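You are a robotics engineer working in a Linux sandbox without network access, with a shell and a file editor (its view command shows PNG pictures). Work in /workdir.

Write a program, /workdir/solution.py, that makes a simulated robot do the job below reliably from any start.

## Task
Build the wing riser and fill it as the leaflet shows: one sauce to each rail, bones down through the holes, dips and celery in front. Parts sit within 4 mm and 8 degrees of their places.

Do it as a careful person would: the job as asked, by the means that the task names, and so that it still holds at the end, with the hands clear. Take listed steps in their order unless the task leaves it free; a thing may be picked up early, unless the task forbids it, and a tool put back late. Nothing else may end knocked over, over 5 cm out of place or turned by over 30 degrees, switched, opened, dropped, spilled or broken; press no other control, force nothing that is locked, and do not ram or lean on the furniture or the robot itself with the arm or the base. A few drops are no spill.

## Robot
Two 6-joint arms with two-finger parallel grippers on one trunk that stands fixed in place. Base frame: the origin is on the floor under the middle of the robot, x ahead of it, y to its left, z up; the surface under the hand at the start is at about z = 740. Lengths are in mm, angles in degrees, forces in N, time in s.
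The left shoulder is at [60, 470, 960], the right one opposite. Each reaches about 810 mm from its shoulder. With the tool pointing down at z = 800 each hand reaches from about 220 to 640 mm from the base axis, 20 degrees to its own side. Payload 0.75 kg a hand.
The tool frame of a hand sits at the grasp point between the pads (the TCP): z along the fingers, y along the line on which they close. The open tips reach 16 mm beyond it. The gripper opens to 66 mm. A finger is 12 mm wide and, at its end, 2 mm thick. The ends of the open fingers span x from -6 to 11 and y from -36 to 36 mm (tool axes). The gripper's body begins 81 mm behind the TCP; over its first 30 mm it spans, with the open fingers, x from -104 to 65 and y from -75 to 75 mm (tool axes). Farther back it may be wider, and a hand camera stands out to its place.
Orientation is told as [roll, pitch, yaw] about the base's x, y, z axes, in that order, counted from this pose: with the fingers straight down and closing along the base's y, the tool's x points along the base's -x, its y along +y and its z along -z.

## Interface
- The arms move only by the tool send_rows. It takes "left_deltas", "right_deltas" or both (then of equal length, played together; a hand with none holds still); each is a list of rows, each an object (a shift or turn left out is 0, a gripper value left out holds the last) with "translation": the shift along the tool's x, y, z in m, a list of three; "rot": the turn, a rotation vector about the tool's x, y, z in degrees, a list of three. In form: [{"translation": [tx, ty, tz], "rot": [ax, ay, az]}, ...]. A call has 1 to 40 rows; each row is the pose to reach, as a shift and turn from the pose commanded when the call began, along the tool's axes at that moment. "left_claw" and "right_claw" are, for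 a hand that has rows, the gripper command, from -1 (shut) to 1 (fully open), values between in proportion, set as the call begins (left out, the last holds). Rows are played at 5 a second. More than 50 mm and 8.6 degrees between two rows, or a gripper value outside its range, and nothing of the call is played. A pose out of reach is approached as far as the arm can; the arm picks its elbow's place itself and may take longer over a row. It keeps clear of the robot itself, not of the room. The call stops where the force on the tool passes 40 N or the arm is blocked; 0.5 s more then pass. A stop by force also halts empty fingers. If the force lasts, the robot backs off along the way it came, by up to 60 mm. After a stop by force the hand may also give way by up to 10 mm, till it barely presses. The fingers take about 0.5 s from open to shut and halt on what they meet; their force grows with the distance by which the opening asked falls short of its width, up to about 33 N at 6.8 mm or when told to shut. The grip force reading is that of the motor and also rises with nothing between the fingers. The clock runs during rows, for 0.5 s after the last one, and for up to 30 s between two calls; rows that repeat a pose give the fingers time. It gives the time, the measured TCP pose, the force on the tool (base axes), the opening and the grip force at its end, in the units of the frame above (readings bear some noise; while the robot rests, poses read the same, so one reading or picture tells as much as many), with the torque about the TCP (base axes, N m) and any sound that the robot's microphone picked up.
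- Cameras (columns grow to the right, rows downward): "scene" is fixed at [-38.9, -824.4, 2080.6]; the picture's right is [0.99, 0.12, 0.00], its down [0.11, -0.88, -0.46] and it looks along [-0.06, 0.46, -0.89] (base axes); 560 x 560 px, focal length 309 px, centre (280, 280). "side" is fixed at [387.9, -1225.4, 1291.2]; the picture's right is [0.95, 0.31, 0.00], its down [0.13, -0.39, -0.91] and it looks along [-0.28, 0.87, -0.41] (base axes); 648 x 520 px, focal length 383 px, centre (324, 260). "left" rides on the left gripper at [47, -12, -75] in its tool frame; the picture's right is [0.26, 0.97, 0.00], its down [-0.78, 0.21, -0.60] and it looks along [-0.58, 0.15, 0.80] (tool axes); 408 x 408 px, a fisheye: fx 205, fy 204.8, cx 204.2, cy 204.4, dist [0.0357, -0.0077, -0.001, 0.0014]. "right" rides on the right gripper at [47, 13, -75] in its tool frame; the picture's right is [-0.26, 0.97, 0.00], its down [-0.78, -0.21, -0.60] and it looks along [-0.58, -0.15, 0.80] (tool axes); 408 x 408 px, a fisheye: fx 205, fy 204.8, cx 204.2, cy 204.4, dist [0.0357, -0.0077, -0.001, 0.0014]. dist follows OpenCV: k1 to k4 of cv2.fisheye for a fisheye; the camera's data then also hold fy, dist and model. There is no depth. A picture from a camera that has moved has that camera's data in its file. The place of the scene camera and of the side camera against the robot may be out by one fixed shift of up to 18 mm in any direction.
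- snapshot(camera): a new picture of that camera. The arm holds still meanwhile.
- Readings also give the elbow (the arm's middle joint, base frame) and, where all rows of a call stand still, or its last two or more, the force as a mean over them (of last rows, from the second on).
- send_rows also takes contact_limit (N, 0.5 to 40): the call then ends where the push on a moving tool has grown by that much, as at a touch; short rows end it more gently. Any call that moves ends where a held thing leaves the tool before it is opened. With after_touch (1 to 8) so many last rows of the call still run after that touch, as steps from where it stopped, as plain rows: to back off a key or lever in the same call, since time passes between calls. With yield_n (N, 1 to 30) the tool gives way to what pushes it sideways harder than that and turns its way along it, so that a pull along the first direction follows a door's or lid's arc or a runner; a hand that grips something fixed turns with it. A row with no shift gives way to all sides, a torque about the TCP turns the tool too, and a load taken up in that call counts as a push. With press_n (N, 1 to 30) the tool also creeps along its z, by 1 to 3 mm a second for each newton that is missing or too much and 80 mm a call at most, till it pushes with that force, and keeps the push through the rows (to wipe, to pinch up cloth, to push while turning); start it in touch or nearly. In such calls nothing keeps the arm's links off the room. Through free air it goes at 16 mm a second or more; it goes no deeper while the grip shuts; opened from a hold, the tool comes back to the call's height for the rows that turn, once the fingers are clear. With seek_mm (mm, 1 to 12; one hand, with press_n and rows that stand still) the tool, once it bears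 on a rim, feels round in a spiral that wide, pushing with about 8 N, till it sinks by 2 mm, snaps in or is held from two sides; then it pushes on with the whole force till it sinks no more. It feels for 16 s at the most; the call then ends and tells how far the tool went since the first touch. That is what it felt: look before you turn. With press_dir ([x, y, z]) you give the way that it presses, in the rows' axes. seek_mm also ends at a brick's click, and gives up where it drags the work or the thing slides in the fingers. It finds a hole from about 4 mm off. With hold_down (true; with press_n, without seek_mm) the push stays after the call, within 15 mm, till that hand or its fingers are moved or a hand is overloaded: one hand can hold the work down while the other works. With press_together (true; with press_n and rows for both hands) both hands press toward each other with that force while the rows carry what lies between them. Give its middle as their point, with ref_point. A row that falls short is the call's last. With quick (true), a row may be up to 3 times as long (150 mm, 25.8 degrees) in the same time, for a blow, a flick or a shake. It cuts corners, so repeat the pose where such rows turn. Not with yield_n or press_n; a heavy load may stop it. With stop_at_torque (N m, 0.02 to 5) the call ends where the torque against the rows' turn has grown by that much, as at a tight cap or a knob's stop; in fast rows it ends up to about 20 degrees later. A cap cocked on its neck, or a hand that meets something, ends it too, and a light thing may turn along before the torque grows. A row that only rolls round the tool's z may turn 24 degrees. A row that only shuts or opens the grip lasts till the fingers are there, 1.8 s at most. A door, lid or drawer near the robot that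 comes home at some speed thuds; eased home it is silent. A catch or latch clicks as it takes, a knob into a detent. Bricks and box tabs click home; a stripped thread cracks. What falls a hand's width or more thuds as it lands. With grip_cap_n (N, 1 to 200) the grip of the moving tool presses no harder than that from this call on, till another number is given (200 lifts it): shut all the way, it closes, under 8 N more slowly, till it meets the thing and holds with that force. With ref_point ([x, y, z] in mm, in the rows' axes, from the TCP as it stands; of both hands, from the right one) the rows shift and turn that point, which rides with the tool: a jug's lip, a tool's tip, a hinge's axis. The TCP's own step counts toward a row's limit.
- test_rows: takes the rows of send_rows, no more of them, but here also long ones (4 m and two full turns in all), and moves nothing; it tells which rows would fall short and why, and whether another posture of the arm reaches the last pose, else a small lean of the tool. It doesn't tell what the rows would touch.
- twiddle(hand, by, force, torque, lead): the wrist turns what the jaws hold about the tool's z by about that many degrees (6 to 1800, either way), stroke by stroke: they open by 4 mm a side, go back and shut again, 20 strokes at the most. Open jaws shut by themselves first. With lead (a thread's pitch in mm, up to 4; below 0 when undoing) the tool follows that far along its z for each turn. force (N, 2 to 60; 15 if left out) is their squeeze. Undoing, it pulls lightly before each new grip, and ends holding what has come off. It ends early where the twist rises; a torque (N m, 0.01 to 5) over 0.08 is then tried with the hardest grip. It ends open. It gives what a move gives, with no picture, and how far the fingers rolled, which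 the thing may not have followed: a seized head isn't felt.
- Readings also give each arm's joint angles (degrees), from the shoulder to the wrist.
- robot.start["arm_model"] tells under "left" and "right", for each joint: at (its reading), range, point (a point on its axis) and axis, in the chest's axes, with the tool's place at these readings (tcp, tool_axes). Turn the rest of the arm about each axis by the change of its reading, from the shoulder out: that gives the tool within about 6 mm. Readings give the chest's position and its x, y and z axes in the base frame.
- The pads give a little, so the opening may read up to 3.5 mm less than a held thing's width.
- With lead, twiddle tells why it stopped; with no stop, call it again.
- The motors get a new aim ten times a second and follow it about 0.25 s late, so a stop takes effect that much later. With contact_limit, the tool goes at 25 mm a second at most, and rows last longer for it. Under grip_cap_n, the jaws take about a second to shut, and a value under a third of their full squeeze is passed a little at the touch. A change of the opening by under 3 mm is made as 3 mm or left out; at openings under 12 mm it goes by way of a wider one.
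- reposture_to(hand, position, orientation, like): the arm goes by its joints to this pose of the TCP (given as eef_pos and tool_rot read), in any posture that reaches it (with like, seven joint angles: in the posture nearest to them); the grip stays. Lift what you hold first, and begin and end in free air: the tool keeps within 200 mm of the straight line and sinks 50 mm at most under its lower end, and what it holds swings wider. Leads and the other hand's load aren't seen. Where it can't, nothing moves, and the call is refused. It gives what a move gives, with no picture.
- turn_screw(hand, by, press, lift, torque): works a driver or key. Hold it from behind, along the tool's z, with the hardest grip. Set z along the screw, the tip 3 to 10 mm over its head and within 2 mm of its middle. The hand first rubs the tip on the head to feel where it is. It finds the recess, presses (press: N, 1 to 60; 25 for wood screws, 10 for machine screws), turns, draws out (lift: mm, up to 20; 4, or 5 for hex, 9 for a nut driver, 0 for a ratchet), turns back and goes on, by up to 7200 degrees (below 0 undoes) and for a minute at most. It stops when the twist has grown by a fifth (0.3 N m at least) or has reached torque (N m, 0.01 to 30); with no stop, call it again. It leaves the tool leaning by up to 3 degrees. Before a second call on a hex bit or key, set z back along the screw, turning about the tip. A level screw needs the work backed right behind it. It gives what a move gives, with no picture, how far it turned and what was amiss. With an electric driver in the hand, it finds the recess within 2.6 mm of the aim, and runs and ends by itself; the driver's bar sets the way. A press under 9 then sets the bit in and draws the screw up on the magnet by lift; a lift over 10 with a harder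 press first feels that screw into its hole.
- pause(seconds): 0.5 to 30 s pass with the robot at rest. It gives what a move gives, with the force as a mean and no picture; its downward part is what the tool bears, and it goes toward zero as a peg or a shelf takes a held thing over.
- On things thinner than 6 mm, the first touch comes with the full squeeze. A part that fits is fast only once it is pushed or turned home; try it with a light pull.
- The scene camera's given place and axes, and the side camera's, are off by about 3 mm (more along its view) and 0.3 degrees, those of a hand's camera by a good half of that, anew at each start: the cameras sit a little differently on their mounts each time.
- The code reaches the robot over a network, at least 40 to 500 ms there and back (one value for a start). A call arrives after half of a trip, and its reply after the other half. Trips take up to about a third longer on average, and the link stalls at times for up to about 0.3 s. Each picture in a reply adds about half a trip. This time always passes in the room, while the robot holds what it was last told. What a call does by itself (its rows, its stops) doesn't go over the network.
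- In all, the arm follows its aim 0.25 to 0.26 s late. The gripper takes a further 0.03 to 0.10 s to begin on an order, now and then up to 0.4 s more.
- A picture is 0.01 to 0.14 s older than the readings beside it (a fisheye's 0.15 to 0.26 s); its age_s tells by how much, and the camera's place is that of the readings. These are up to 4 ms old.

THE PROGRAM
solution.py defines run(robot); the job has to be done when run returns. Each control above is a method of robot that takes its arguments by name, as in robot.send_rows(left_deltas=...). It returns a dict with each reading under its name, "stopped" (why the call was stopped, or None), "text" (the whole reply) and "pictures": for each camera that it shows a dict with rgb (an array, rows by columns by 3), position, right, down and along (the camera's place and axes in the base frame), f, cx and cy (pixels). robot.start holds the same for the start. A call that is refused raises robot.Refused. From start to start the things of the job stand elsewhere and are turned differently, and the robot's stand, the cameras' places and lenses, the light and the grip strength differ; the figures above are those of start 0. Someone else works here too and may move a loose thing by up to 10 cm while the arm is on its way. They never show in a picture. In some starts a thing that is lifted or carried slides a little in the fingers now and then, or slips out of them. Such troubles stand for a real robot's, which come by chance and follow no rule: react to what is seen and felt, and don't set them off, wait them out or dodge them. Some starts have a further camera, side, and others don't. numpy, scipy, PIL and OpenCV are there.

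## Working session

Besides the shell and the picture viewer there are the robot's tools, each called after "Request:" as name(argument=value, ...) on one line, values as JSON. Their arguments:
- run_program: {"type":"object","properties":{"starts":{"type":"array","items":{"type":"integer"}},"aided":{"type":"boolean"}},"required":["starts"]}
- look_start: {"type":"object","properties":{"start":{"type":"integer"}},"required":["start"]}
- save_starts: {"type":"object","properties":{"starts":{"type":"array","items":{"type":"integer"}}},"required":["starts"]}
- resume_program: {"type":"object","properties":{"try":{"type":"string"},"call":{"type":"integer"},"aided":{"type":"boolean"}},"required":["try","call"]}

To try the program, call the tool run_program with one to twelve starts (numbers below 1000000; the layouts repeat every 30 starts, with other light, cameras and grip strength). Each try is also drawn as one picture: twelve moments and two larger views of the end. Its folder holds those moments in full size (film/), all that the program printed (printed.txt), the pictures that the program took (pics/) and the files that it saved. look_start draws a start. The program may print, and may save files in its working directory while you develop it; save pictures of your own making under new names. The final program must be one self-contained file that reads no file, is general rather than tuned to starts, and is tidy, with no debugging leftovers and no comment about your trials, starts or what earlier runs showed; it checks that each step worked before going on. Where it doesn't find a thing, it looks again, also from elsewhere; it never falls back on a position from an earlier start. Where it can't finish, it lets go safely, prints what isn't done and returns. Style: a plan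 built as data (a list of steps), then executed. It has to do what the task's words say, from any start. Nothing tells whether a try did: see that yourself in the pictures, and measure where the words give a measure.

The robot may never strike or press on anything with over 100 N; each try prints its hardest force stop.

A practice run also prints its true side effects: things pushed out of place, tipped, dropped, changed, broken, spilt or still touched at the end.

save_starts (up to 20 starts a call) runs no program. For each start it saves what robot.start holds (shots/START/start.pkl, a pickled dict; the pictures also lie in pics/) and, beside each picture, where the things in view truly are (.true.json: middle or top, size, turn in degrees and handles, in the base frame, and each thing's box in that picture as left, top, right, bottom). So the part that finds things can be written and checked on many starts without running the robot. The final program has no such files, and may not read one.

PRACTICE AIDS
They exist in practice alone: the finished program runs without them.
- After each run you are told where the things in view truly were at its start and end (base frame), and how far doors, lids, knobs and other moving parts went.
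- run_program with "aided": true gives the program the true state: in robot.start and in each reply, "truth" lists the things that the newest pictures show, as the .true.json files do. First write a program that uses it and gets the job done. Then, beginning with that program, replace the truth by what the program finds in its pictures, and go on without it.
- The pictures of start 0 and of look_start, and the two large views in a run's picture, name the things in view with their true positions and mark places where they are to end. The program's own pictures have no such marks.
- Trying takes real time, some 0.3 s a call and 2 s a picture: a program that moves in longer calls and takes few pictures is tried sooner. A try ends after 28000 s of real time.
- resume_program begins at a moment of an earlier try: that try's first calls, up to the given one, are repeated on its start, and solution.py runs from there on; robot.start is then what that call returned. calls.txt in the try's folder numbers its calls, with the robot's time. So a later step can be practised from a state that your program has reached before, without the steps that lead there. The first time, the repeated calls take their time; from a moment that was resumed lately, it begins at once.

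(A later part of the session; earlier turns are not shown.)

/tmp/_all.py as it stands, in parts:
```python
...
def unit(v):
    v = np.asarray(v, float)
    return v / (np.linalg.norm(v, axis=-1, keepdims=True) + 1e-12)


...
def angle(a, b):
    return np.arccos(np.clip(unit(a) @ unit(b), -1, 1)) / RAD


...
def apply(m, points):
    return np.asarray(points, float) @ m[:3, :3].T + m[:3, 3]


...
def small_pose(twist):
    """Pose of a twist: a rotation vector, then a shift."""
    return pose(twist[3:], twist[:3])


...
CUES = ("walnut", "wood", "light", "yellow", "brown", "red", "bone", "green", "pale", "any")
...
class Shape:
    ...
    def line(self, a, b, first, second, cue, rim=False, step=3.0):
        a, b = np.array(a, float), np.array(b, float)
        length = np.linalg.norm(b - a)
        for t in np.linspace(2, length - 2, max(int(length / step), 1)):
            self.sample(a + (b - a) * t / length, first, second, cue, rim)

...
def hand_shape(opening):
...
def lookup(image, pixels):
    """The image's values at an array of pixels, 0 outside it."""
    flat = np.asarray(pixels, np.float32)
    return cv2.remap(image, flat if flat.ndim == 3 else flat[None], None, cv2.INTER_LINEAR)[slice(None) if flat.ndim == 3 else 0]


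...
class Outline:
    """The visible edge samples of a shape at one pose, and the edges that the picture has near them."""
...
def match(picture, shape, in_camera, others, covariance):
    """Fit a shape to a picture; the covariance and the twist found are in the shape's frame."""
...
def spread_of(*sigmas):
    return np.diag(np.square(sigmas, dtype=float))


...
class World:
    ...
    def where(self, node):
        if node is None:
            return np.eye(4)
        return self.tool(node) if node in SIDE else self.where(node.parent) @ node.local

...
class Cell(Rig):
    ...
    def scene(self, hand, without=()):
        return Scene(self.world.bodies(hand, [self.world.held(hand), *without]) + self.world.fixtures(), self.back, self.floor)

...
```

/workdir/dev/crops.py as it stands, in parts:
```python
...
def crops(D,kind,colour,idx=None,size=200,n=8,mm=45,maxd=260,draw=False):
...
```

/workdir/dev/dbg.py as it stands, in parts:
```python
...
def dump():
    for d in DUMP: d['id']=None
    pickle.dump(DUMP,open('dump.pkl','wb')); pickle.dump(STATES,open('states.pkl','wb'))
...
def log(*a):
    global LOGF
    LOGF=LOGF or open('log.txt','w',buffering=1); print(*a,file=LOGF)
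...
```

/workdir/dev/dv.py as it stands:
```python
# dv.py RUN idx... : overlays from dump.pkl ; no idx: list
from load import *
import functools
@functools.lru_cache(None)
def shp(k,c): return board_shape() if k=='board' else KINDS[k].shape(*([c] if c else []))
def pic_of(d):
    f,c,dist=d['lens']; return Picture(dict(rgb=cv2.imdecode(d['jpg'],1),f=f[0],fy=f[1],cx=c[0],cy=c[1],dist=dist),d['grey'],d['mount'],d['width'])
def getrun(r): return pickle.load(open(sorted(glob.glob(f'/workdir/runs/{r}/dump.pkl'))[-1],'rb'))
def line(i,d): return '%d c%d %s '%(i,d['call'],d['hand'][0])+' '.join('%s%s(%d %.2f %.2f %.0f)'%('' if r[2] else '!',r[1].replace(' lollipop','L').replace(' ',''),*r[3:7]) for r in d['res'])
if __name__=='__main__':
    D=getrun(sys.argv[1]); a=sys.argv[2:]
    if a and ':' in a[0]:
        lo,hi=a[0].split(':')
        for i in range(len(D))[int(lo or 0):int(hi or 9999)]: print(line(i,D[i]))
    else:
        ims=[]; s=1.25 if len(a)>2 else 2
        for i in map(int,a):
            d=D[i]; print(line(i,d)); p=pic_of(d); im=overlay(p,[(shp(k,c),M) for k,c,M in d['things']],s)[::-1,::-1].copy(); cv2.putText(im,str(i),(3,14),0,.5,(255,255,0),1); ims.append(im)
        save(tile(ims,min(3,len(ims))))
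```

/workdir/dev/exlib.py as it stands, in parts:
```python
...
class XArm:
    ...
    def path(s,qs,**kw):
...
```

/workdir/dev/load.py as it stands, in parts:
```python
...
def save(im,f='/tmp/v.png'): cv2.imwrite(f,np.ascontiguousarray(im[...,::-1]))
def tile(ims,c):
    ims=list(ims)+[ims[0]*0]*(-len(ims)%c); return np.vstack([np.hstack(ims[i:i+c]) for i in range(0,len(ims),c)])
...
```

```bash
cd /workdir; ls runs/019_start30 runs/019_start30/* | head -40; cat runs/019_start30/log.txt | cut -c1-170 | head -150
```

```text
runs/019_start30/calls.txt
runs/019_start30/dump.pkl
runs/019_start30/film.png
runs/019_start30/log.txt
runs/019_start30/printed.txt
runs/019_start30/solution.py
runs/019_start30/states.pkl

runs/019_start30:
calls.txt
dump.pkl
film
film.png
log.txt
pics
printed.txt
solution.py
states.pkl

runs/019_start30/film:
00_0s.png
01_25s.png
02_68s.png
03_95s.png
04_137s.png
05_174s.png
06_246s.png
07_309s.png
08_429s.png
09_536s.png
10_697s.png
11_765s.png

runs/019_start30/pics:
000_left.json
000_left.png
000_right.json
000_right.png
000_scene.json
000_scene.png
  c49 p13 t49 searched, missing 14
  c66 p18 t75 searched, missing []
#0 c68 p18 t83 cpu23 STEP 0 pan None
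  c68 p18 t83 pick l cost 0.3 lean 30 at [-62.5   5.5  17.5]
    c79 p21 t96 took w2.5 f31.1 local [ 0.  -0.5 -0.   0.3  0.  -0.7]
  #1 c81 p22 t97 put l cost 0.3 tilt 0
    c91 p26 t113 over w off [ 0.6  2.  10.6] rot [0.2 0.8 0.4] w2.5 F[-5.  5.  0.]
    c94 p28 t116 over w off [1.  0.8 9.4] rot [-0.4  0.3  0.3] w2.5 F[-5.  3.  1.]
    c97 p30 t119 over w off [-0.1 -0.3  9.1] rot [0.  0.1 0.2] w2.5 F[-5.  4.  0.]
    c100 p32 t120 DOWN w off [ 1.4 -2.7  4.4] rot [-1.  -0.7  0.2] w2.5 F[-3.  3.  3.]
    c106 p36 t125 over w off [-0.9  1.1 13.9] rot [-0.  -0.   0.1] w2.5 F[-5.  4. -0.]
    c109 p38 t128 over w off [ 0.2 -0.5  9.6] rot [ 0.2  0.4 -0.1] w2.5 F[-6.  4.  0.]
    c112 p40 t130 DOWN w off [ 4.4 -4.4  4.8] rot [-0.9 -0.8  0.3] w2.5 F[-0.  1.  2.]
    c118 p44 t135 over w off [ 0.6 -0.3 13.5] rot [-0.2 -0.1 -0.1] w2.5 F[-4.  4.  0.]
    c121 p46 t137 DOWN w off [ 1.  -0.8  1.3] rot [-0.4 -0.2  0. ] w2.5 F[-4.  5.  4.]
    c127 p48 t146 free off [ 0.8 -0.9  0.4] rot [-0.2  1.  -0. ] w21.5 F[ 4. -4. -1.]
#2 c127 p48 t146 cpu29 STEP 1 side None
  c127 p48 t146 pick l cost 2.7 lean 36 at [39.5  0.  86.5]
    c137 p51 t158 took w8.2 f30.6 local [ 0.  -0.1 -0.  -1.2  0.  -0.9]
  #3 c139 p52 t159 over cost 2.6 at [-15.7   0.   63.5]
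    c153 p56 t178 took w8.0 f31.3 local [-0.   0.  -0.   0.7 -0.   0.4]
  #4 c159 p58 t185 put r cost 0.1 tilt 0
    c169 p62 t201 over w off [ 0.3 -2.4 18.5] rot [-0.5  0.5 -0.3] w8.0 F[-2. -3.  1.]
    c172 p64 t204 over w off [-0.1 -0.6 15. ] rot [ 0.6  0.4 -0.1] w8.0 F[-2. -3.  2.]
    c175 p66 t206 DOWN w off [ 0.3  0.7 10. ] rot [-0.1 -0.4  0. ] w8.0 F[-5. -5.  6.]
    c178 p68 t208 DOWN w off [0.8 1.  8.3] rot [-0.2 -1.6 -0.2] w8.0 F[-7. -6.  9.]
    c184 p72 t212 over w off [-0.   0.5 18.5] rot [-0.1 -0.4 -0.1] w8.0 F[-2. -3.  1.]
    c187 p74 t214 DOWN w off [ 0.3  0.9 10.7] rot [ 0.2 -0.2  0.1] w8.0 F[-4. -6.  5.]
    c190 p76 t216 DOWN w off [ 0.4  1.4 10.6] rot [ 0.2  0.4 -0.1] w8.0 F[-7. -7. 11.]
    c196 p80 t221 over w off [ 0.4 -0.5 18.4] rot [-0.1 -0.3 -0.1] w8.0 F[-4. -4.  2.]
    c199 p82 t224 over w off [-1.5 -0.1 15.7] rot [0.2 0.3 0.1] w8.0 F[-3. -4.  1.]
    c202 p84 t226 over w off [-0.   0.7 15.9] rot [ 0.3  0.3 -0.1] w8.0 F[-3. -4.  3.]
    c205 p86 t228 DOWN w off [0.1 0.2 5.5] rot [ 0.3 -0.  -0. ] w8.0 F[-2. -4.  1.]
    c208 p88 t230 hold seen 1 of 2
    c208 p88 t230 DOWN w off [0.3 0.3 0.3] rot [ 0.2 -0.2 -0.2] w8.0 F[-5. -6.  6.]
    c214 p90 t238 free off [-0.5  0.2 -0. ] rot [ 0.4  0.4 -0.2] w25.0 F[ 3.  2. -2.]
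#5 c214 p90 t238 cpu36 STEP 2 side None
  c214 p90 t238 pick l cost 0.0 lean 12 at [-11.2   0.   67.5]
    c228 p93 t256 took w8.0 f31.7 local [ 0.   0.1 -0.   0.3 -0.  -0. ]
  #6 c230 p94 t258 put l cost 0.0 tilt 0
    c240 p98 t274 over w off [ 0.9  1.6 20.8] rot [-0.2 -0.2  0.2] w8.0 F[ 1. -2.  1.]
    c243 p100 t277 over w off [ 0.6  0.6 16.8] rot [ 0.1  0.1 -0.1] w8.0 F[ 2. -1.  1.]
    c246 p102 t280 over w off [-1.1 -1.2 16.5] rot [-0.1 -0.3 -0. ] w8.0 F[ 1. -0.  1.]
    c249 p104 t284 over w off [ 0.2  1.1 14.2] rot [0.1 0.3 0.2] w8.0 F[ 1. -0.  0.]
    c252 p106 t287 over w off [ 0.6  0.  16.7] rot [-0.2 -0.1 -0. ] w8.0 F[ 1. -1.  1.]
    c255 p108 t289 DOWN w off [-0.7  0.4  5.7] rot [0.4 0.2 0.1] w8.0 F[-1.  1.  1.]
    c258 p110 t291 DOWN w off [ 0.  -0.4  0.8] rot [ 0.5  0.  -0.1] w8.0 F[ 2. -1.  6.]
  TEXT 263 test_rows right hand would fall short: row 4, 5, 6 (row 4: the arm would meet the robot's body; short by 18.0 mm and 2.0 degrees; another posture of the arm re
    c266 p112 t304 free off [0.4 0.2 0.7] rot [-0.   0.2  0. ] w25.0 F[ 5. -3. -2.]
#7 c266 p112 t304 cpu41 STEP 3 rail None
  c266 p112 t304 pick l cost 0.1 lean 30 at [ 0.   4.  11.9]
    c276 p115 t315 took w35.2 f31.0 local [-0.  -0.4  0.  -0.7 -0.   0.7]
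  #8 c278 p116 t316 put l cost 0.0 tilt 0
    c289 p120 t339 over w off [ 1.3 -1.3 24.5] rot [-0.2  0.   0.1] w35.2 F[ 1. -1.  2.]
    c292 p122 t342 over w off [ 0.3  0.3 20.2] rot [-0.2 -0.   0.1] w35.2 F[ 1. -0.  2.]
    c295 p124 t344 DOWN w off [ 0.  -0.3  9.5] rot [-0.1  0.1  0. ] w35.2 F[ 1. -1.  1.]
    c298 p126 t346 DOWN w off [-0.1 -1.7  0.8] rot [-0.1 -0.1  0.4] w35.2 F[ 2. -2.  4.]
    c305 p128 t358 free off [ 0.1 -0.4  0.5] rot [-0.   0.1  0.3] w46.2 F[ 5. -3. -2.]
#9 c305 p128 t358 cpu46 STEP 4 rail None
  c305 p128 t358 pick l cost 0.4 lean 36 at [ 0.  34.7 11.5]
    c317 p131 t371 took w35.0 f30.9 local [ 0.  -0.1 -0.  -0.3 -0.  -0.7]
  #10 c319 p132 t373 put l cost 0.1 tilt 0
    c329 p136 t388 over w off [ 0.5 -0.2 21.1] rot [ 0.4 -0.2  0.3] w35.0 F[ 1. -1.  1.]
    c332 p138 t390 DOWN w off [-1.6 -0.8  4. ] rot [-0.1  0.2  0.1] w35.0 F[ 3. -2.  0.]
    c335 p140 t392 DOWN w off [-0.8 -1.4  0.4] rot [-0.2  0.5  0.3] w35.0 F[ 2. -2.  4.]
    c341 p142 t401 free off [-0.7 -0.6  0.3] rot [-0.1  0.   0.2] w46.0 F[ 7. -4. -1.]
#11 c341 p142 t401 cpu49 STEP 5 rail None
  c341 p142 t401 pick l cost 5.9 lean 12 at [ 0.  16.7 12.8]
    c353 p145 t414 took w35.2 f30.9 local [-0.  -0.1 -0.   0.2 -0.  -0.5]
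  #12 c355 p146 t416 over cost 3.7 at [ -0.  -67.6   7.5]
    c369 p150 t439 took w35.0 f30.9 local [ 0.   0.  -0.  -0.5  0.   1. ]
  #13 c375 p152 t446 put r cost 0.1 tilt 0
    c384 p156 t458 over w off [-0.7 -0.4 22.8] rot [0.  0.1 0.2] w35.0 F[-5. -2.  1.]
    c387 p158 t460 DOWN w off [ 0.6 -0.3 12. ] rot [ 0.1 -0.2  0.2] w35.0 F[-4. -2.  1.]
    c390 p160 t462 DOWN w off [ 0.6 -0.5  0.9] rot [-0.1 -0.   0.1] w35.0 F[-7. -3.  3.]
  #14 c390 p160 t462 TROUBLE the side is not where it was
#15 c417 p168 t496 cpu58 STEP 5 rail None
  #16 c417 p168 t496 put r cost 0.3 tilt 0
    c426 p172 t505 over w off [ 2.  -1.5 22.9] rot [ 0.   0.1 -0.5] w35.0 F[-6. -3.  0.]
    c429 p174 t508 over w off [-0.3  0.4 19.5] rot [ 0.  -0.   0.1] w35.0 F[-6. -2.  2.]
    c432 p176 t510 DOWN w off [-0.2  0.9 10.7] rot [ 0.2 -0.2  0.2] w35.0 F[-5. -2.  1.]
    c435 p178 t512 DOWN w off [-0.2  0.9  1.3] rot [0.2 0.  0.1] w35.0 F[-7. -3.  4.]
    c441 p180 t521 free off [-0.2  0.4  0.5] rot [-0.1  0.5  0.2] w46.0 F[ 5.  2. -2.]
#17 c441 p180 t521 cpu60 STEP 6 lollipop yellow
  c441 p180 t521 pick r cost 0.7 lean 17 at [-5.6 -1.   1.9]
    c451 p183 t537 took w32.2 f5.8 local [-0.  -0.4  0.  -1.4 -0.  -2.6]
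  #18 c453 p184 t539 put r cost 0.0 tilt 0
    c463 p188 t554 over w off [-0.3 -0.1 52. ] rot [-0.3 -0.3  0.1] w32.0 F[1. 2. 2.]
    c466 p190 t556 hold seen 1 of 2
    c466 p190 t556 DOWN w off [-0.7 -0.2 36. ] rot [-0.3  0.3  0. ] w32.0 F[-2. -1.  1.]
    c469 p192 t558 hold seen 1 of 2
    c469 p192 t558 DOWN w off [-0.1  0.7 23.5] rot [0.4 0.6 0.2] w32.0 F[-1. -1.  1.]
    c472 p194 t561 hold seen 1 of 2
    c472 p194 t561 DOWN w off [-0.1 -0.6 11. ] rot [ 0.6 -0.1 -0.4] w32.0 F[-0. -2.  1.]
    c475 p196 t563 hold seen 1 of 2
    c475 p196 t563 DOWN w off [-0.3  0.6  0.4] rot [ 0.5 -0.9  0.2] w31.8 F[ 1. -0.  4.]
    c481 p198 t572 free off [-0.2  1.6  0.8] rot [ 0.8 -0.7  0.3] w47.0 F[ 3.  4. -1.]
#19 c481 p198 t572 cpu65 STEP 7 lollipop yellow
  c481 p198 t572 pick r cost 2.5 lean 34 at [ -8.7   0.  -42. ]
    c491 p201 t584 took w8.0 f7.1 local [-0.   0.2 -0.   2.1 -0.  -2. ]
  #20 c493 p202 t586 over cost 2.2 at [3.5 0.  4.9]
    c507 p206 t608 took w32.5 f5.7 local [ 0.  -0.2  0.  -0.8  0.  -0. ]
  #21 c513 p208 t617 put l cost 0.0 tilt 0
    c523 p212 t631 over w off [-0.5 -0.8 51.3] rot [ 0.5 -0.1  0.2] w33.2 F[ 2. -1.  2.]
    c526 p214 t635 over w off [ 0.   1.3 43.6] rot [-0.1 -0.6  0.3] w33.2 F[ 3. -2.  1.]
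    c529 p216 t638 over w off [-0.1 -1.2 49.4] rot [ 0.5  0.3 -0.1] w33.2 F[ 2. -2.  2.]
    c532 p218 t642 over w off [ 0.1  0.9 46.9] rot [-0.1  0.   0.1] w33.2 F[ 4. -2.  1.]
    c535 p220 t644 DOWN w off [ 0.4  0.1 42. ] rot [ 0.   0.1 -0. ] w33.2 F[ 2. -1.  2.]
    c538 p222 t646 DOWN w off [-0.2  1.2 28.6] rot [-0.   1.3 -0.1] w33.2 F[ 1. -0.  1.]
    c541 p224 t648 DOWN w off [-0.   3.3 11.1] rot [ 0.3 -1.4  0.1] w33.2 F[-7.  5. -1.]
    c547 p228 t653 over w off [-1.2  0.7 47.6] rot [0.2 0.1 0. ] w33.2 F[ 4. -4.  1.]
    c550 p230 t656 over w off [ 0.   0.6 51.3] rot [-0.3  0.1 -0.2] w33.2 F[ 3. -1.  2.]
    c553 p232 t658 DOWN w off [ 1.  -0.  43.1] rot [-0.1  0.4  0.5] w33.2 F[-0. -0.  2.]
    c556 p234 t660 hold seen 1 of 2
    c556 p234 t660 DOWN w off [ 1.7 -0.  29.6] rot [-0.   0.8  0.1] w33.2 F[-2.  0.  1.]
    c559 p236 t662 hold seen 1 of 2
    c559 p236 t662 DOWN w off [ 0.   0.2 15.6] rot [ 0.2  0.1 -0.1] w33.2 F[ 1. -1.  2.]
    c562 p238 t664 DOWN w off [ 1.4 -0.4  1.8] rot [ 0.2 -0.5  0. ] w33.2 F[ 1. -1.  1.]
    c569 p240 t674 free off [-0.7  1.3 -0.1] rot [ 1.6  3.  -0. ] w46.2 F[ 5. -4. -0.]
#22 c569 p240 t674 cpu74 STEP 8 lollipop yellow
  c569 p240 t674 pick r cost 0.0 lean 32 at [-4.9  0.   3.5]
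    c581 p243 t688 took w33.5 f5.7 local [-0.  -0.4 -0.   1.  -0.  -1.4]
  #23 c583 p244 t689 put r cost 0.0 tilt 0
    c593 p248 t704 over w off [ 1.6 -2.2 51.3] rot [ 1.2 -0.5 -1.5] w33.5 F[-0. -0.  2.]
    c596 p250 t707 over w off [ 1.  -0.1 49.7] rot [-0.3  0.6 -0.3] w33.5 F[2. 2. 1.]
    c599 p252 t709 hold seen 1 of 2
    c599 p252 t709 DOWN w off [ 7.1 -2.3 35.1] rot [-0.5 -3.8 -1.5] w33.5 F[1. 2. 1.]
    c602 p254 t711 hold seen 1 of 2
    c605 p256 t714 hold seen 1 of 2
    c605 p256 t714 over w off [-2.8 -1.3 50.1] rot [0.6 2.6 0.8] w33.5 F[1. 1. 1.]
    c608 p258 t718 hold seen 1 of 2
    c608 p258 t718 over w off [-0.2  0.8 48.9] rot [0.4 3.1 1.9] w33.5 F[2. 0. 2.]
    c611 p260 t721 hold seen 1 of 2
    c611 p260 t721 over w off [ 4.5 -1.7 51.3] rot [-0.9 -4.3  2.1] w33.5 F[2. 2. 1.]
    c614 p262 t725 hold seen 1 of 2
    c614 p262 t725 over w off [-1.5  0.6 47.6] rot [-0.2 -0.6  0.2] w33.5 F[ 0. -1.  1.]
    c617 p264 t727 hold seen 1 of 2
    c617 p264 t727 DOWN w off [-1.8  1.5 46.8] rot [-0.7 -0.6  0.5] w33.2 F[-5. -5.  6.]
    c620 p266 t729 hold seen 1 of 2
    c623 p268 t731 hold seen 1 of 2
    c623 p268 t731 over w off [ 1.   0.1 52. ] rot [-0.3  0.3 -0.7] w33.2 F[2. 1. 2.]
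    c626 p270 t734 hold seen 1 of 2
    c626 p270 t734 DOWN w off [-1.6  1.6 39.8] rot [ 0.5 -2.  -0.5] w33.0 F[0. 2. 2.]
    c629 p272 t736 hold seen 1 of 2
    c629 p272 t736 DOWN w off [-4.1  4.7 25.3] rot [ -6.6 -35.4   4. ] w33.0 F[-1. -1.  0.]
    c632 p274 t738 hold seen 1 of 2
  #24 c632 p274 t738 TROUBLE the right hand can't reach [575. -50. 940.]
#25 c633 p275 t738 cpu81 STEP 8 lollipop yellow
  #26 c633 p275 t738 put r cost 0.0 tilt 0
  #27 c639 p277 t744 TROUBLE the right hand can't reach [588. -55. 938.]
```

```bash
cd /workdir/dev; cat crops.py cm.py; python3 - <<'E'
from dv import *
D=getrun('019_start30')
ims=[cv2.imdecode(D[i]['jpg'],1)[::-1,::-1] for i in (246,247,250,251,254,255)]
save(tile(ims,3))
E
```

```text
from dv import *
def crops(D,kind,colour,idx=None,size=200,n=8,mm=45,maxd=260,draw=False):
    out=[]
    for i,d in enumerate(D):
        if idx and i not in idx: continue
        for j,(k,c,M) in enumerate(d['things']):
            if k!=kind or (colour and c!=colour): continue
            sh=shp(k,c); m=apply(M,sh.middle)
            if m[2]<20 or np.linalg.norm(m)>maxd or angle(m,Z)>48: continue
            out.append((i,j,m))
    res=[]
    for i,j,m in out:
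        p=pic_of(D[i])
        if lookup(p.clear,p.project(m)[None])[0]<1: continue
        res.append((i,j,m,p))
        if len(res)>40: break
    ims=[]
    for i,j,m,p in [res[k] for k in np.unique(np.linspace(0,len(res)-1,n).astype(int))] if res else []:
        up=inverse(D[i]['camera'])[:3,2]; F=frame(m,-up+1e-3); u,v=np.meshgrid(*[np.linspace(-mm,mm,size)]*2)
        P=m+u[...,None]*F[:3,0]+v[...,None]*F[:3,1]
        im=cv2.remap(p.rgb,p.project(P).astype(np.float32),None,cv2.INTER_CUBIC)
        if draw:
            B=[(shp(k,c),M) for k,c,M in D[i]['things']]; o=Outline(p,*B[j],B[:j]+B[j+1:],np.eye(6)*.01)
            if o.count>=6:
                q=apply(inverse(F)@B[j][1],B[j][0].points[o.index]); q=q[:,:2]/q[:,2:]*np.linalg.norm(m)
                for a in (q+mm)/(2*mm)*(size-1): cv2.circle(im,tuple(np.round(a*16).astype(int).tolist()),12,(0,0,255),-1,cv2.LINE_AA,4)
        cv2.putText(im,'%d d%.0f'%(i,np.linalg.norm(m)),(2,12),0,.4,(255,255,0)); ims.append(im)
    return ims+[np.zeros((size,size,3),np.uint8)]*(n-len(ims))
if __name__=='__main__':
    D=getrun(sys.argv[1]); ims=[]
    for a in sys.argv[2:]:
        k,_,c=a.partition(':'); ims+=crops(D,k,c or None,draw=bool(os.environ.get('DRAW')))
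    save(tile(ims,8))
# cm.py run:idx ... : crop + cue maps (R bone, G pale, B meat)
from dv import *
ims=[];R={}
for a in sys.argv[1:]:
    r,i,x,y=a.split(':'); D=R.setdefault(r,None) or getrun(r); R[r]=D; p=pic_of(D[int(i)]); c=p.cues; ix=CUES.index
    x,y=int(x),int(y); crop=lambda im:cv2.resize(np.ascontiguousarray(im[::-1,::-1][y:y+170,x:x+170]),None,fx=2,fy=2,interpolation=cv2.INTER_NEAREST)
    ims.append(np.vstack([crop(p.rgb),crop((np.dstack([c[ix('bone')],c[ix('pale')],np.max([c[ix(k)] for k in('yellow','red','brown')],0)])*255).astype(np.uint8))])); print(a,D[int(i)]['grey'])
save(np.hstack(ims))
```

View /tmp/v.png

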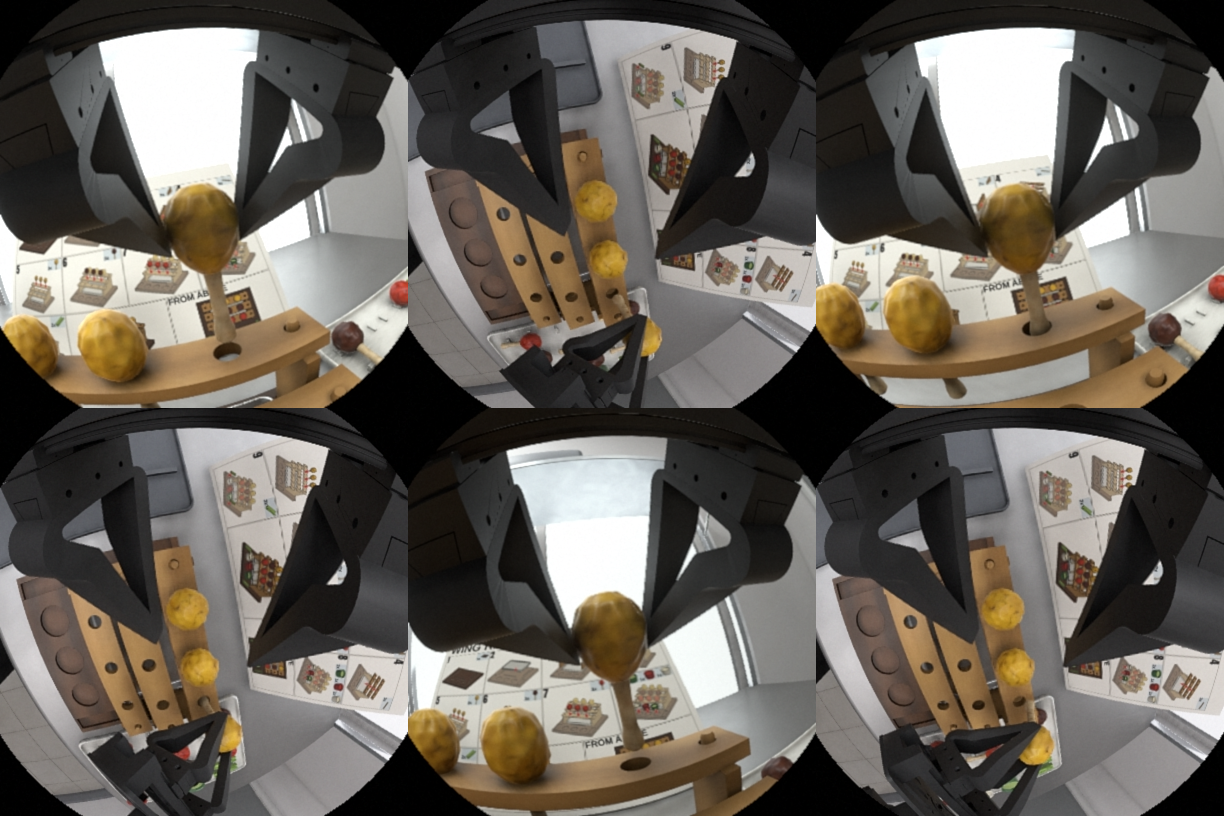

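```bash
cd /workdir/dev; cat > st1.py <<'E'
# gather inner colours per material
from dv import *
rows=[]
for run in sorted(glob.glob('/workdir/runs/01[5-9]_*')):
    if not os.path.exists(run+'/dump.pkl'): continue
    D=pickle.load(open(run+'/dump.pkl','rb')); name=run.split('/')[-1]
    for i,d in enumerate(D):
        if i%2 and i>20 and (i//2)%2: continue
        if not any(r[2] for r in d['res']): continue
        p=pic_of(d); B=[(shp(k,c),M) for k,c,M in d['things']]+[(hand_shape(round(d['other'][0])),d['other'][1])]
        sm=cv2.GaussianBlur(p.rgb.astype(np.float32),(0,0),0.8)
        for j,(k,c,M) in enumerate(d['things']):
            m=apply(M,B[j][0].middle)
            if m[2]<0 or np.linalg.norm(m)>300 or k in('pan',): continue
            o=Outline(p,*B[j],B[:j]+B[j+1:],np.eye(6)*.01)
            if o.count<10: continue
            dep=np.maximum(2.5,np.where(o.cue==CUES.index('bone'),2.5,2.5 if k=='lollipop' else 1.5)*o.gain)
            s=slice(None,None,max(1,o.count//14))
            col=lookup(sm,(o.pixels-o.normal*dep[:,None])[s])
            for cc,cu in zip(col,o.cue[s]): rows.append((name,i,k,CUES[cu],*cc,*d['grey'],np.linalg.norm(m)))
    print(name,len(D),len(rows),flush=True)
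pickle.dump(rows,open('/tmp/cols.pkl','wb'))
E
time python3 st1.py; python3 -c "import matplotlib; print(matplotlib.__version__)"
```

```text
015_start1 28 1301
015_start11 48 3558
015_start15 28 4592
015_start18 33 5957
015_start28 33 7417
015_start4 18 8257
016_start30 242 22003
016_start42 31 22914
016_start44 31 23808
016_start45 181 31446
019_start30 284 39782
019_start34 122 42499
019_start42 139 45319
019_start48 518 64324
real	0m47.367s
user	0m46.777s
sys	0m0.464s
Traceback (most recent call last):
  File "<string>", line 1, in <module>
    import matplotlib; print(matplotlib.__version__)
    ^^^^^^^^^^^^^^^^^
ModuleNotFoundError: No module named 'matplotlib'
```

```bash
cd /workdir/dev; cat > st2.py <<'E'
from load import *
R=pickle.load(open('/tmp/cols.pkl','rb'))
A=np.array([r[4:] for r in R]); cu=np.array([r[3] for r in R]); runs=np.array([r[0] for r in R])
rgb,grey=A[:,:3],A[:,3:6]
f=np.log(rgb/grey+6); u,v,l=f[:,0]-f[:,1],f[:,1]-f[:,2],f.mean(1)
ims=[]
for m in ('bone','wood','yellow','brown','red','walnut','green','pale'):
    s=cu==m; im=np.full((300,300,3),40,np.uint8); im2=im.copy()
    P=lambda a,b:(int(60+a*130),int(250-b*130))
    for g in np.arange(-.5,2,.5): cv2.line(im,P(g,-1),P(g,3),(80,80,80)); cv2.line(im,P(-1,g),P(3,g),(80,80,80))
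    Q=lambda a,b:(int(10+a*140),int(290-(b-2)*75))
    for g in np.arange(0,6.1,.5): cv2.line(im2,Q(g,0),Q(g,7),(80,80,80)); cv2.line(im2,Q(-1,g),Q(3,g),(80,80,80))
    for a,b,c,col in zip(u[s],v[s],l[s],rgb[s]):
        k=tuple(int(x) for x in np.clip(col*255/max(col.max(),1),0,255)); cv2.circle(im,P(a,b),0,k); cv2.circle(im2,Q(np.hypot(a,b),c),0,k)
    cv2.putText(im,'%s %d'%(m,s.sum()),(150,14),0,.5,(255,255,255)); ims.append(np.vstack([im,im2]))
save(tile(ims,4))
E
python3 st2.py
```

```text
(no output)
```

View /tmp/v.png

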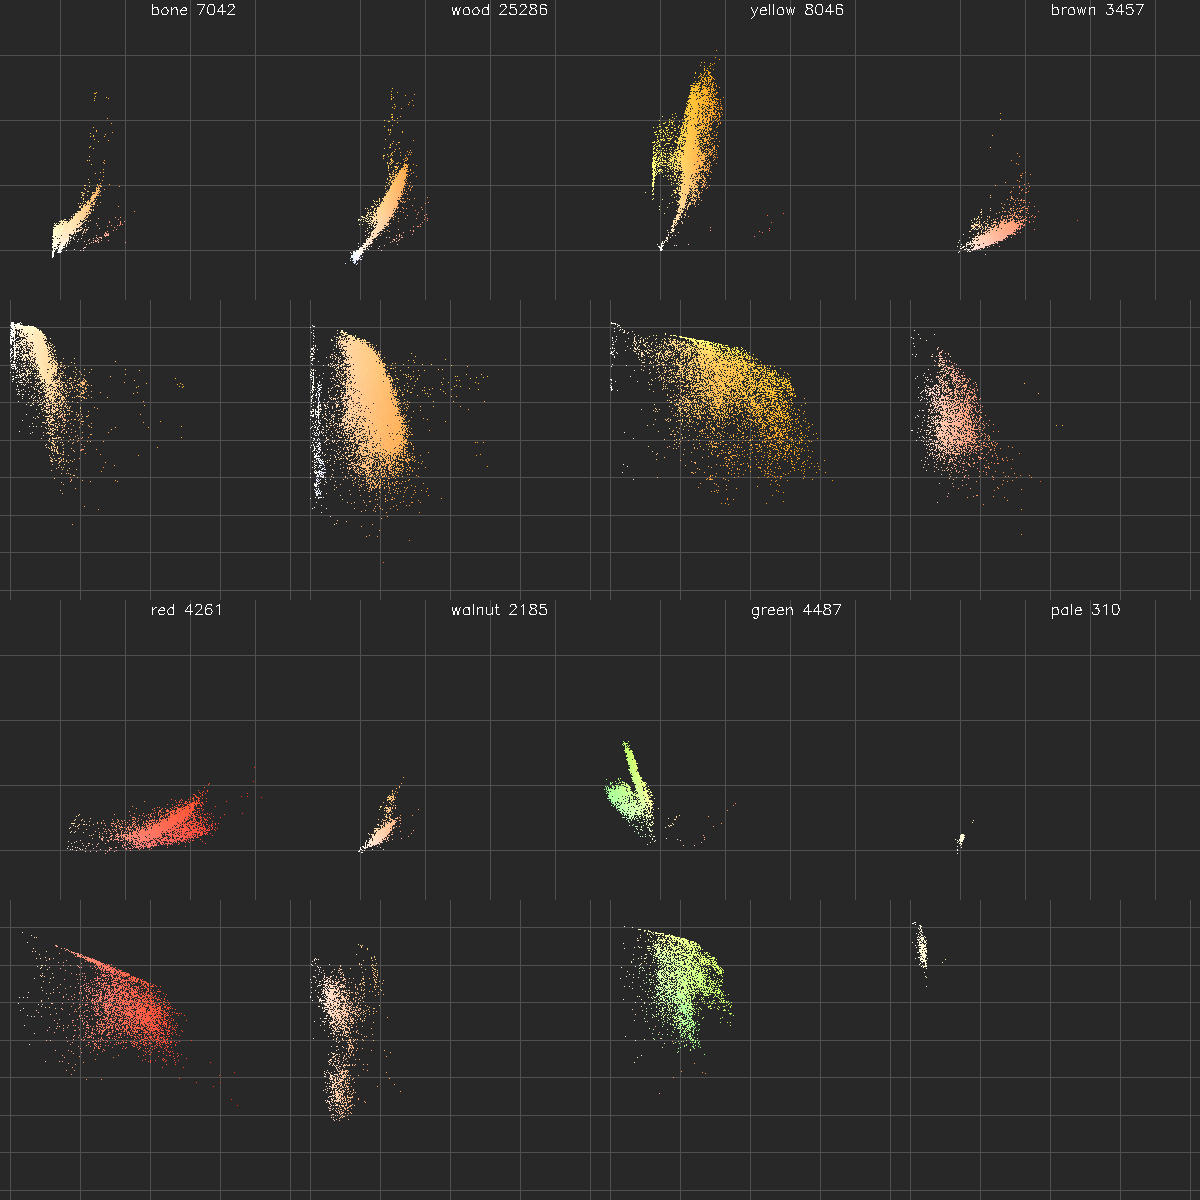

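```bash
cd /workdir/dev; grep -n "STEP\|TROUBLE" ../runs/019_start48/log.txt | cut -c1-110 | tail -32; python3 - <<'E'
from crops import *
ims=[]
for run,lo,hi,c in (('019_start48',250,330,'yellow'),('019_start48',300,400,'brown'),('019_start48',400,520,'brown'),('016_start30',150,242,'yellow'),('016_start45',120,181,'yellow')):
    D=getrun(run); ims+=crops(D,'lollipop',c,idx=set(range(lo,hi,3)),maxd=130,size=150,mm=60)
save(tile(ims,8))
E
```

```text
3:#0 c68 p18 t95 cpu22 STEP 0 pan None
13:#2 c112 p38 t150 cpu26 STEP 1 side None
25:#5 c168 p60 t226 cpu31 STEP 2 side None
41:#7 c235 p92 t320 cpu36 STEP 3 rail None
54:#9 c286 p116 t391 cpu40 STEP 4 rail None
66:#11 c333 p138 t456 cpu50 STEP 5 rail None
83:  #14 c412 p176 t547 TROUBLE the side is not where it was
84:#15 c430 p181 t572 cpu60 STEP 5 rail None
94:#17 c466 p201 t610 cpu64 STEP 6 lollipop yellow
107:#20 c534 p227 t708 cpu72 STEP 7 lollipop yellow
127:#22 c594 p257 t782 cpu79 STEP 8 lollipop yellow
140:#24 c634 p275 t834 cpu82 STEP 9 lollipop brown
144:  #26 c654 p281 t866 TROUBLE the brown lollipop is not where it was
155:#27 c823 p329 t1068 cpu115 STEP 9 lollipop brown
171:  #29 c865 p347 t1124 TROUBLE the brown lollipop is not where it was
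182:#30 c1032 p395 t1316 cpu146 STEP 9 lollipop brown
187:  #32 c1052 p401 t1344 TROUBLE the right hand can't reach [540.  15. 915.]
193:#33 c1122 p422 t1422 cpu154 STEP 9 lollipop brown
196:  #35 c1125 p422 t1427 TROUBLE the right arm was stopped: stopped in row 12 (right hand): the held thing l
201:#36 c1194 p443 t1498 cpu160 STEP 9 lollipop brown
202:  #37 c1194 p443 t1498 TROUBLE no hand can bring the brown lollipop to its place
207:  #38 c1263 p464 t1568 TROUBLE the brown lollipop is not where it was
218:#39 c1429 p512 t1752 cpu188 STEP 9 lollipop brown
```

View /tmp/v.png

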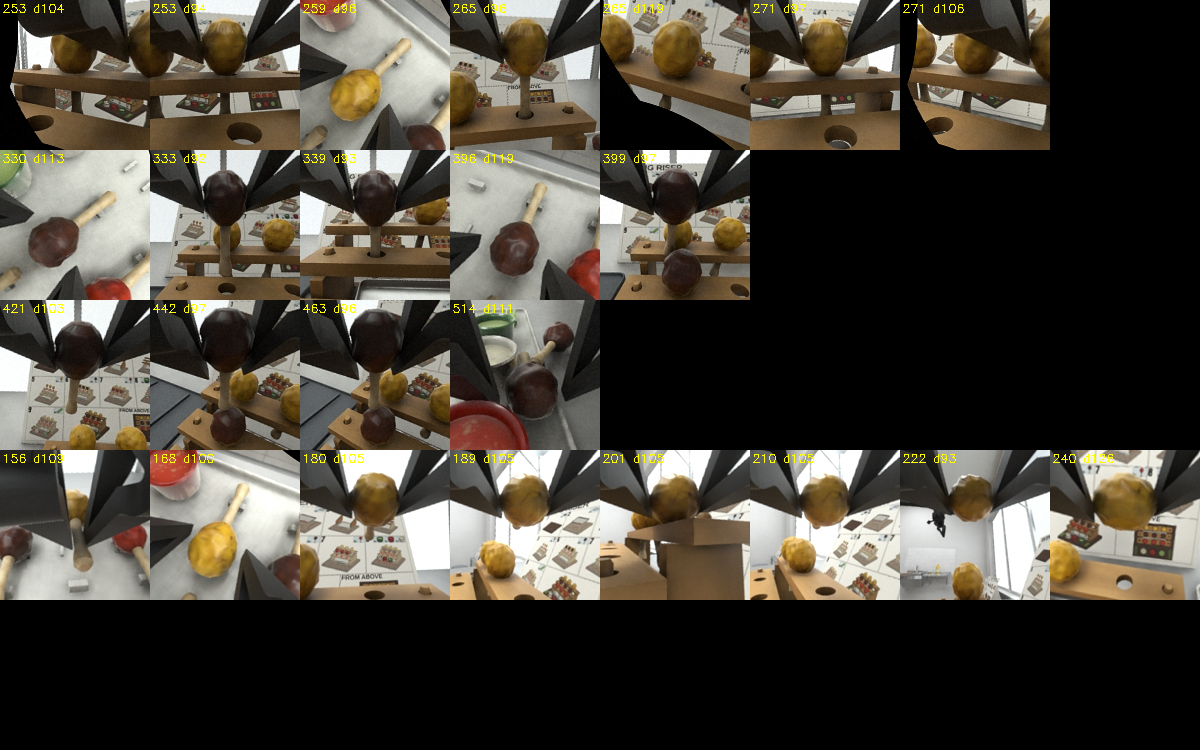

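```bash
cd /workdir/dev; cat lay.py; python3 - <<'E'
import json,glob
t=json.load(open(sorted(glob.glob('/workdir/shots/0/pics/*scene.true.json'))[0]))
t=t['things'] if isinstance(t,dict) else t
for x in t: print({k:v for k,v in x.items() if k!='box'})
E
```

```text
from load import *
import json
COL={'lemon':'yellow','barbecue':'brown','buffalo':'red'}
def truth_world(T,W=None):
    W=W or World({h:np.eye(4) for h in SIDE},{h:np.array([0,0,90,0,70,0.]) for h in SIDE})
    def add(kind,shape,P,colour=None):
        t=W.add(kind,shape,colour); W.put(t,None,P,spread_of(.3,.3,1,1.5,1.5,.5)); return t
    for t in T:
        n=t['name']; c=np.array(t['centre']); R=rot(Z*(t['yaw']+90))
        if 'board' in n: add('board',board_shape(),pose([*c[:2],760],R))
        elif 'pan' in n: add('pan',pan_shape(),pose([*c[:2],744],R))
        elif 'side' in n: add('side',side_shape(),pose([*c[:2],744],R))
        elif 'rail' in n: add('rail',rail_shape(),pose([*c[:2],752],R))
        else: col=COL[n.split()[0]]; add('lollipop',lollipop_shape(col),pose(c,R@rot(Y*85))@pose(Z*23),col)
    Lp=[t for t in T if 'lolli' in t['name']]; F=pose([*np.mean([t['centre'][:2] for t in Lp],0),744],Z*(np.mean([t['yaw'] for t in Lp])+90))
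    for x,col in ((-120,'red'),(-50,'pale'),(20,'green')): add('cup',cup_shape(col),F@pose((x,-135,0)),col)
    for y in (-117,-157): add('celery',celery_shape(),F@pose((106,y,0)))
    return W
def layout(s): return truth_world(json.load(open(f'/workdir/shots/{s}/pics/000_scene.true.json'))['things'])
def goals():
    G=[('pan',None,pose((RISER_X,0,0)))]
    G+=[('side',None,pose((RISER_X,y,-GROOVE_DEPTH))) for y in (-GROOVE_Y,GROOVE_Y)]
    G+=[('rail',None,pose((RISER_X+(k-1)*STEP_RUN,0,STEP_TOPS[k]-GROOVE_DEPTH))) for k in (0,1,2)]
    G+=[('lollipop',c,pose((RISER_X+(k-1)*STEP_RUN,y*HOLE_PITCH,STEP_TOPS[k]-GROOVE_DEPTH+10+MEAT_SEAT))) for k,c in ((2,'yellow'),(1,'brown'),(0,'red')) for y in (0,1,-1)]
    G+=[('cup',c,pose((FRONT_X,y*POCKET_PITCH,-POCKET_DEPTH))) for y,c in ((1,'pale'),(0,'red'),(-1,'green'))]
    G+=[('celery',None,pose((FRONT_X,y*CELERY_Y,-POCKET_DEPTH))) for y in (1,-1)]
    return G
{'name': 'wing riser board', 'centre': [499.0, 7.0, 752.0], 'size': [270.0, 240.0, 24.0], 'yaw': -93.0, 'tilt': 0, 'foot_top_z': [740.0, 764.0]}
{'name': 'drip pan', 'centre': [415.0, 268.0, 752.0], 'size': [170.0, 130.0, 16.0], 'yaw': -90.0, 'tilt': 0, 'foot_top_z': [744.0, 760.0]}
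{'name': 'stepped side', 'centre': [419.0, 427.0, 802.0], 'size': [9.0, 138.0, 117.0], 'yaw': -90.0, 'tilt': 0, 'foot_top_z': [744.0, 861.0]}
{'name': 'stepped side', 'centre': [419.0, 383.0, 802.0], 'size': [9.0, 138.0, 117.0], 'yaw': -90.0, 'tilt': 0, 'foot_top_z': [744.0, 861.0]}
{'name': 'wing rail', 'centre': [520.0, 315.0, 757.0], 'size': [226.0, 36.0, 10.0], 'yaw': -90.0, 'tilt': 0, 'foot_top_z': [752.0, 762.0]}
{'name': 'buffalo chicken lollipop', 'centre': [501.0, -248.0, 760.0], 'size': [35.0, 35.0, 83.0], 'yaw': -92.0, 'tilt': 85, 'foot_top_z': [738.0, 781.0]}
{'name': 'buffalo chicken lollipop', 'centre': [599.0, -312.0, 760.0], 'size': [35.0, 35.0, 83.0], 'yaw': -92.0, 'tilt': 85, 'foot_top_z': [738.0, 781.0]}
{'name': 'buffalo chicken lollipop', 'centre': [404.0, -184.0, 760.0], 'size': [35.0, 35.0, 83.0], 'yaw': -92.0, 'tilt': 85, 'foot_top_z': [738.0, 781.0]}
{'name': 'wing rail', 'centre': [576.0, 315.0, 757.0], 'size': [226.0, 36.0, 10.0], 'yaw': -90.0, 'tilt': 0, 'foot_top_z': [752.0, 762.0]}
{'name': 'barbecue chicken lollipop', 'centre': [603.0, -192.0, 760.0], 'size': [35.0, 35.0, 83.0], 'yaw': -92.0, 'tilt': 85, 'foot_top_z': [738.0, 781.0]}
{'name': 'barbecue chicken lollipop', 'centre': [401.0, -244.0, 760.0], 'size': [35.0, 35.0, 83.0], 'yaw': -92.0, 'tilt': 85, 'foot_top_z': [739.0, 781.0]}
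{'name': 'barbecue chicken lollipop', 'centre': [499.0, -308.0, 760.0], 'size': [35.0, 35.0, 83.0], 'yaw': -92.0, 'tilt': 85, 'foot_top_z': [739.0, 781.0]}
{'name': 'wing rail', 'centre': [632.0, 315.0, 757.0], 'size': [226.0, 36.0, 10.0], 'yaw': -90.0, 'tilt': 0, 'foot_top_z': [752.0, 762.0]}
{'name': 'lemon chicken lollipop', 'centre': [399.0, -304.0, 760.0], 'size': [35.0, 35.0, 83.0], 'yaw': -92.0, 'tilt': 85, 'foot_top_z': [739.0, 781.0]}
{'name': 'lemon chicken lollipop', 'centre': [503.0, -188.0, 760.0], 'size': [35.0, 35.0, 83.0], 'yaw': -92.0, 'tilt': 85, 'foot_top_z': [739.0, 781.0]}
{'name': 'lemon chicken lollipop', 'centre': [601.0, -251.0, 760.0], 'size': [35.0, 35.0, 83.0], 'yaw': -92.0, 'tilt': 85, 'foot_top_z': [739.0, 781.0]}
```

```bash
cd /workdir/dev; cp -r ../src /tmp/src_019; cat > bm0.py <<'E'
# collect benchmark pictures: those with a near lollipop
from dv import *
S=[]
for run in ('016_start30','016_start45','019_start30','019_start48','019_start42','015_start11','015_start18'):
    D=getrun(run); lo=[i for i,d in enumerate(D) if any(k=='lollipop' and apply(M,[0,0,0])[2]>40 and np.linalg.norm(M[:3,3])<230 and angle(M[:3,3],Z)<45 for k,c,M in d['things'])]
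    for i in lo[::max(1,len(lo)//(60 if '48' in run else 25))]: S.append(dict(D[i],run=run,i=i))
    print(run,len(lo),len(S))
pickle.dump(S,open('/tmp/bench.pkl','wb'))
E
python3 bm0.py; cat > bm.py <<'E'
from dv import *
import collections
S=pickle.load(open('/tmp/bench.pkl','rb')); rng=np.random.default_rng(0); R=collections.defaultdict(list); BAD=[]
sig=np.array([3,3,.1,2,2,2.])
for n,d in enumerate(S):
    p=pic_of(d); B=[(shp(k,c),M) for k,c,M in d['things']]+[(hand_shape(round(d['other'][0])),d['other'][1])]
    near=sorted([j for j,(k,c,M) in enumerate(d['things']) if k=='lollipop' and M[2,3]>40 and np.linalg.norm(M[:3,3])<230 and angle(M[:3,3],Z)<45],key=lambda j:np.linalg.norm(B[j][1][:3,3]))[:2]
    for j in near:
        k,c,M=d['things'][j]; out=[]; ed=[]
        for t in range(4):
            M1=M@small_pose(rng.standard_normal(6)*sig*.8); m=match(p,B[j][0],M1,B[:j]+B[j+1:],spread_of(*sig))
            if m.seen>=12:
                P=apply(M1@small_pose(m.twist),[(0,0,0),(0,0,-58)]); out.append(unit(P)*np.linalg.norm(apply(M,[(0,0,0),(0,0,-58)]),axis=1)[:,None]); ed.append((m.edges,m.inside,m.seen))
        if len(out)<4: continue
        sc=np.linalg.norm(np.array(out)-np.median(out,0),axis=2).max(0); W=d['camera']@M
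        cat=('held' if abs(np.linalg.norm(M[:3,3])-95)<12 and W[2,3]>790 else 'up' if W[2,3]>790 else 'lying',c)
        R[cat].append([*sc,*np.mean(ed,0)]); e=np.mean(ed,0)
        if e[0]<.55 or e[1]<.6 or sc[0]>1.2 or sc[1]>3: BAD.append((n,j,cat,sc,e))
for cat in sorted(R):
    a=np.array(R[cat]); print('%-6s%-7s n%3d meat %.2f/%.2f tip %.2f/%.2f edges %.2f/%.2f inside %.2f/%.2f fail %d'%(*cat,len(a),*np.percentile(a[:,0],[50,90]),*np.percentile(a[:,1],[50,90]),*np.percentile(a[:,2],[50,10]),*np.percentile(a[:,3],[50,10]),((a[:,2]<.45)|(a[:,3]<.55)).sum()))
pickle.dump(BAD,open('/tmp/bad.pkl','wb')); print(len(BAD))
E
time python3 bm.py
```

```text
016_start30 101 26
016_start45 0 26
019_start30 129 52
019_start48 150 127
019_start42 10 137
015_start11 0 137
015_start18 0 137
held  brown   n  4 meat 1.13/1.53 tip 3.11/7.21 edges 0.63/0.33 inside 0.59/0.35 fail 2
held  yellow  n 47 meat 0.38/1.02 tip 0.92/6.11 edges 0.71/0.40 inside 0.66/0.39 fail 19
lying brown   n 29 meat 0.32/0.83 tip 0.20/0.58 edges 0.81/0.72 inside 0.80/0.71 fail 0
lying red     n 11 meat 0.30/0.70 tip 0.38/0.87 edges 0.93/0.83 inside 0.98/0.94 fail 0
lying yellow  n 11 meat 0.08/0.13 tip 0.18/0.54 edges 0.93/0.86 inside 0.96/0.92 fail 1
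up    brown   n  9 meat 0.27/0.43 tip 1.32/3.40 edges 0.59/0.56 inside 0.62/0.56 fail 1
up    yellow  n 85 meat 0.43/1.89 tip 3.19/8.05 edges 0.74/0.30 inside 0.71/0.35 fail 22
91
real	0m10.974s
user	0m11.062s
sys	0m0.084s
```

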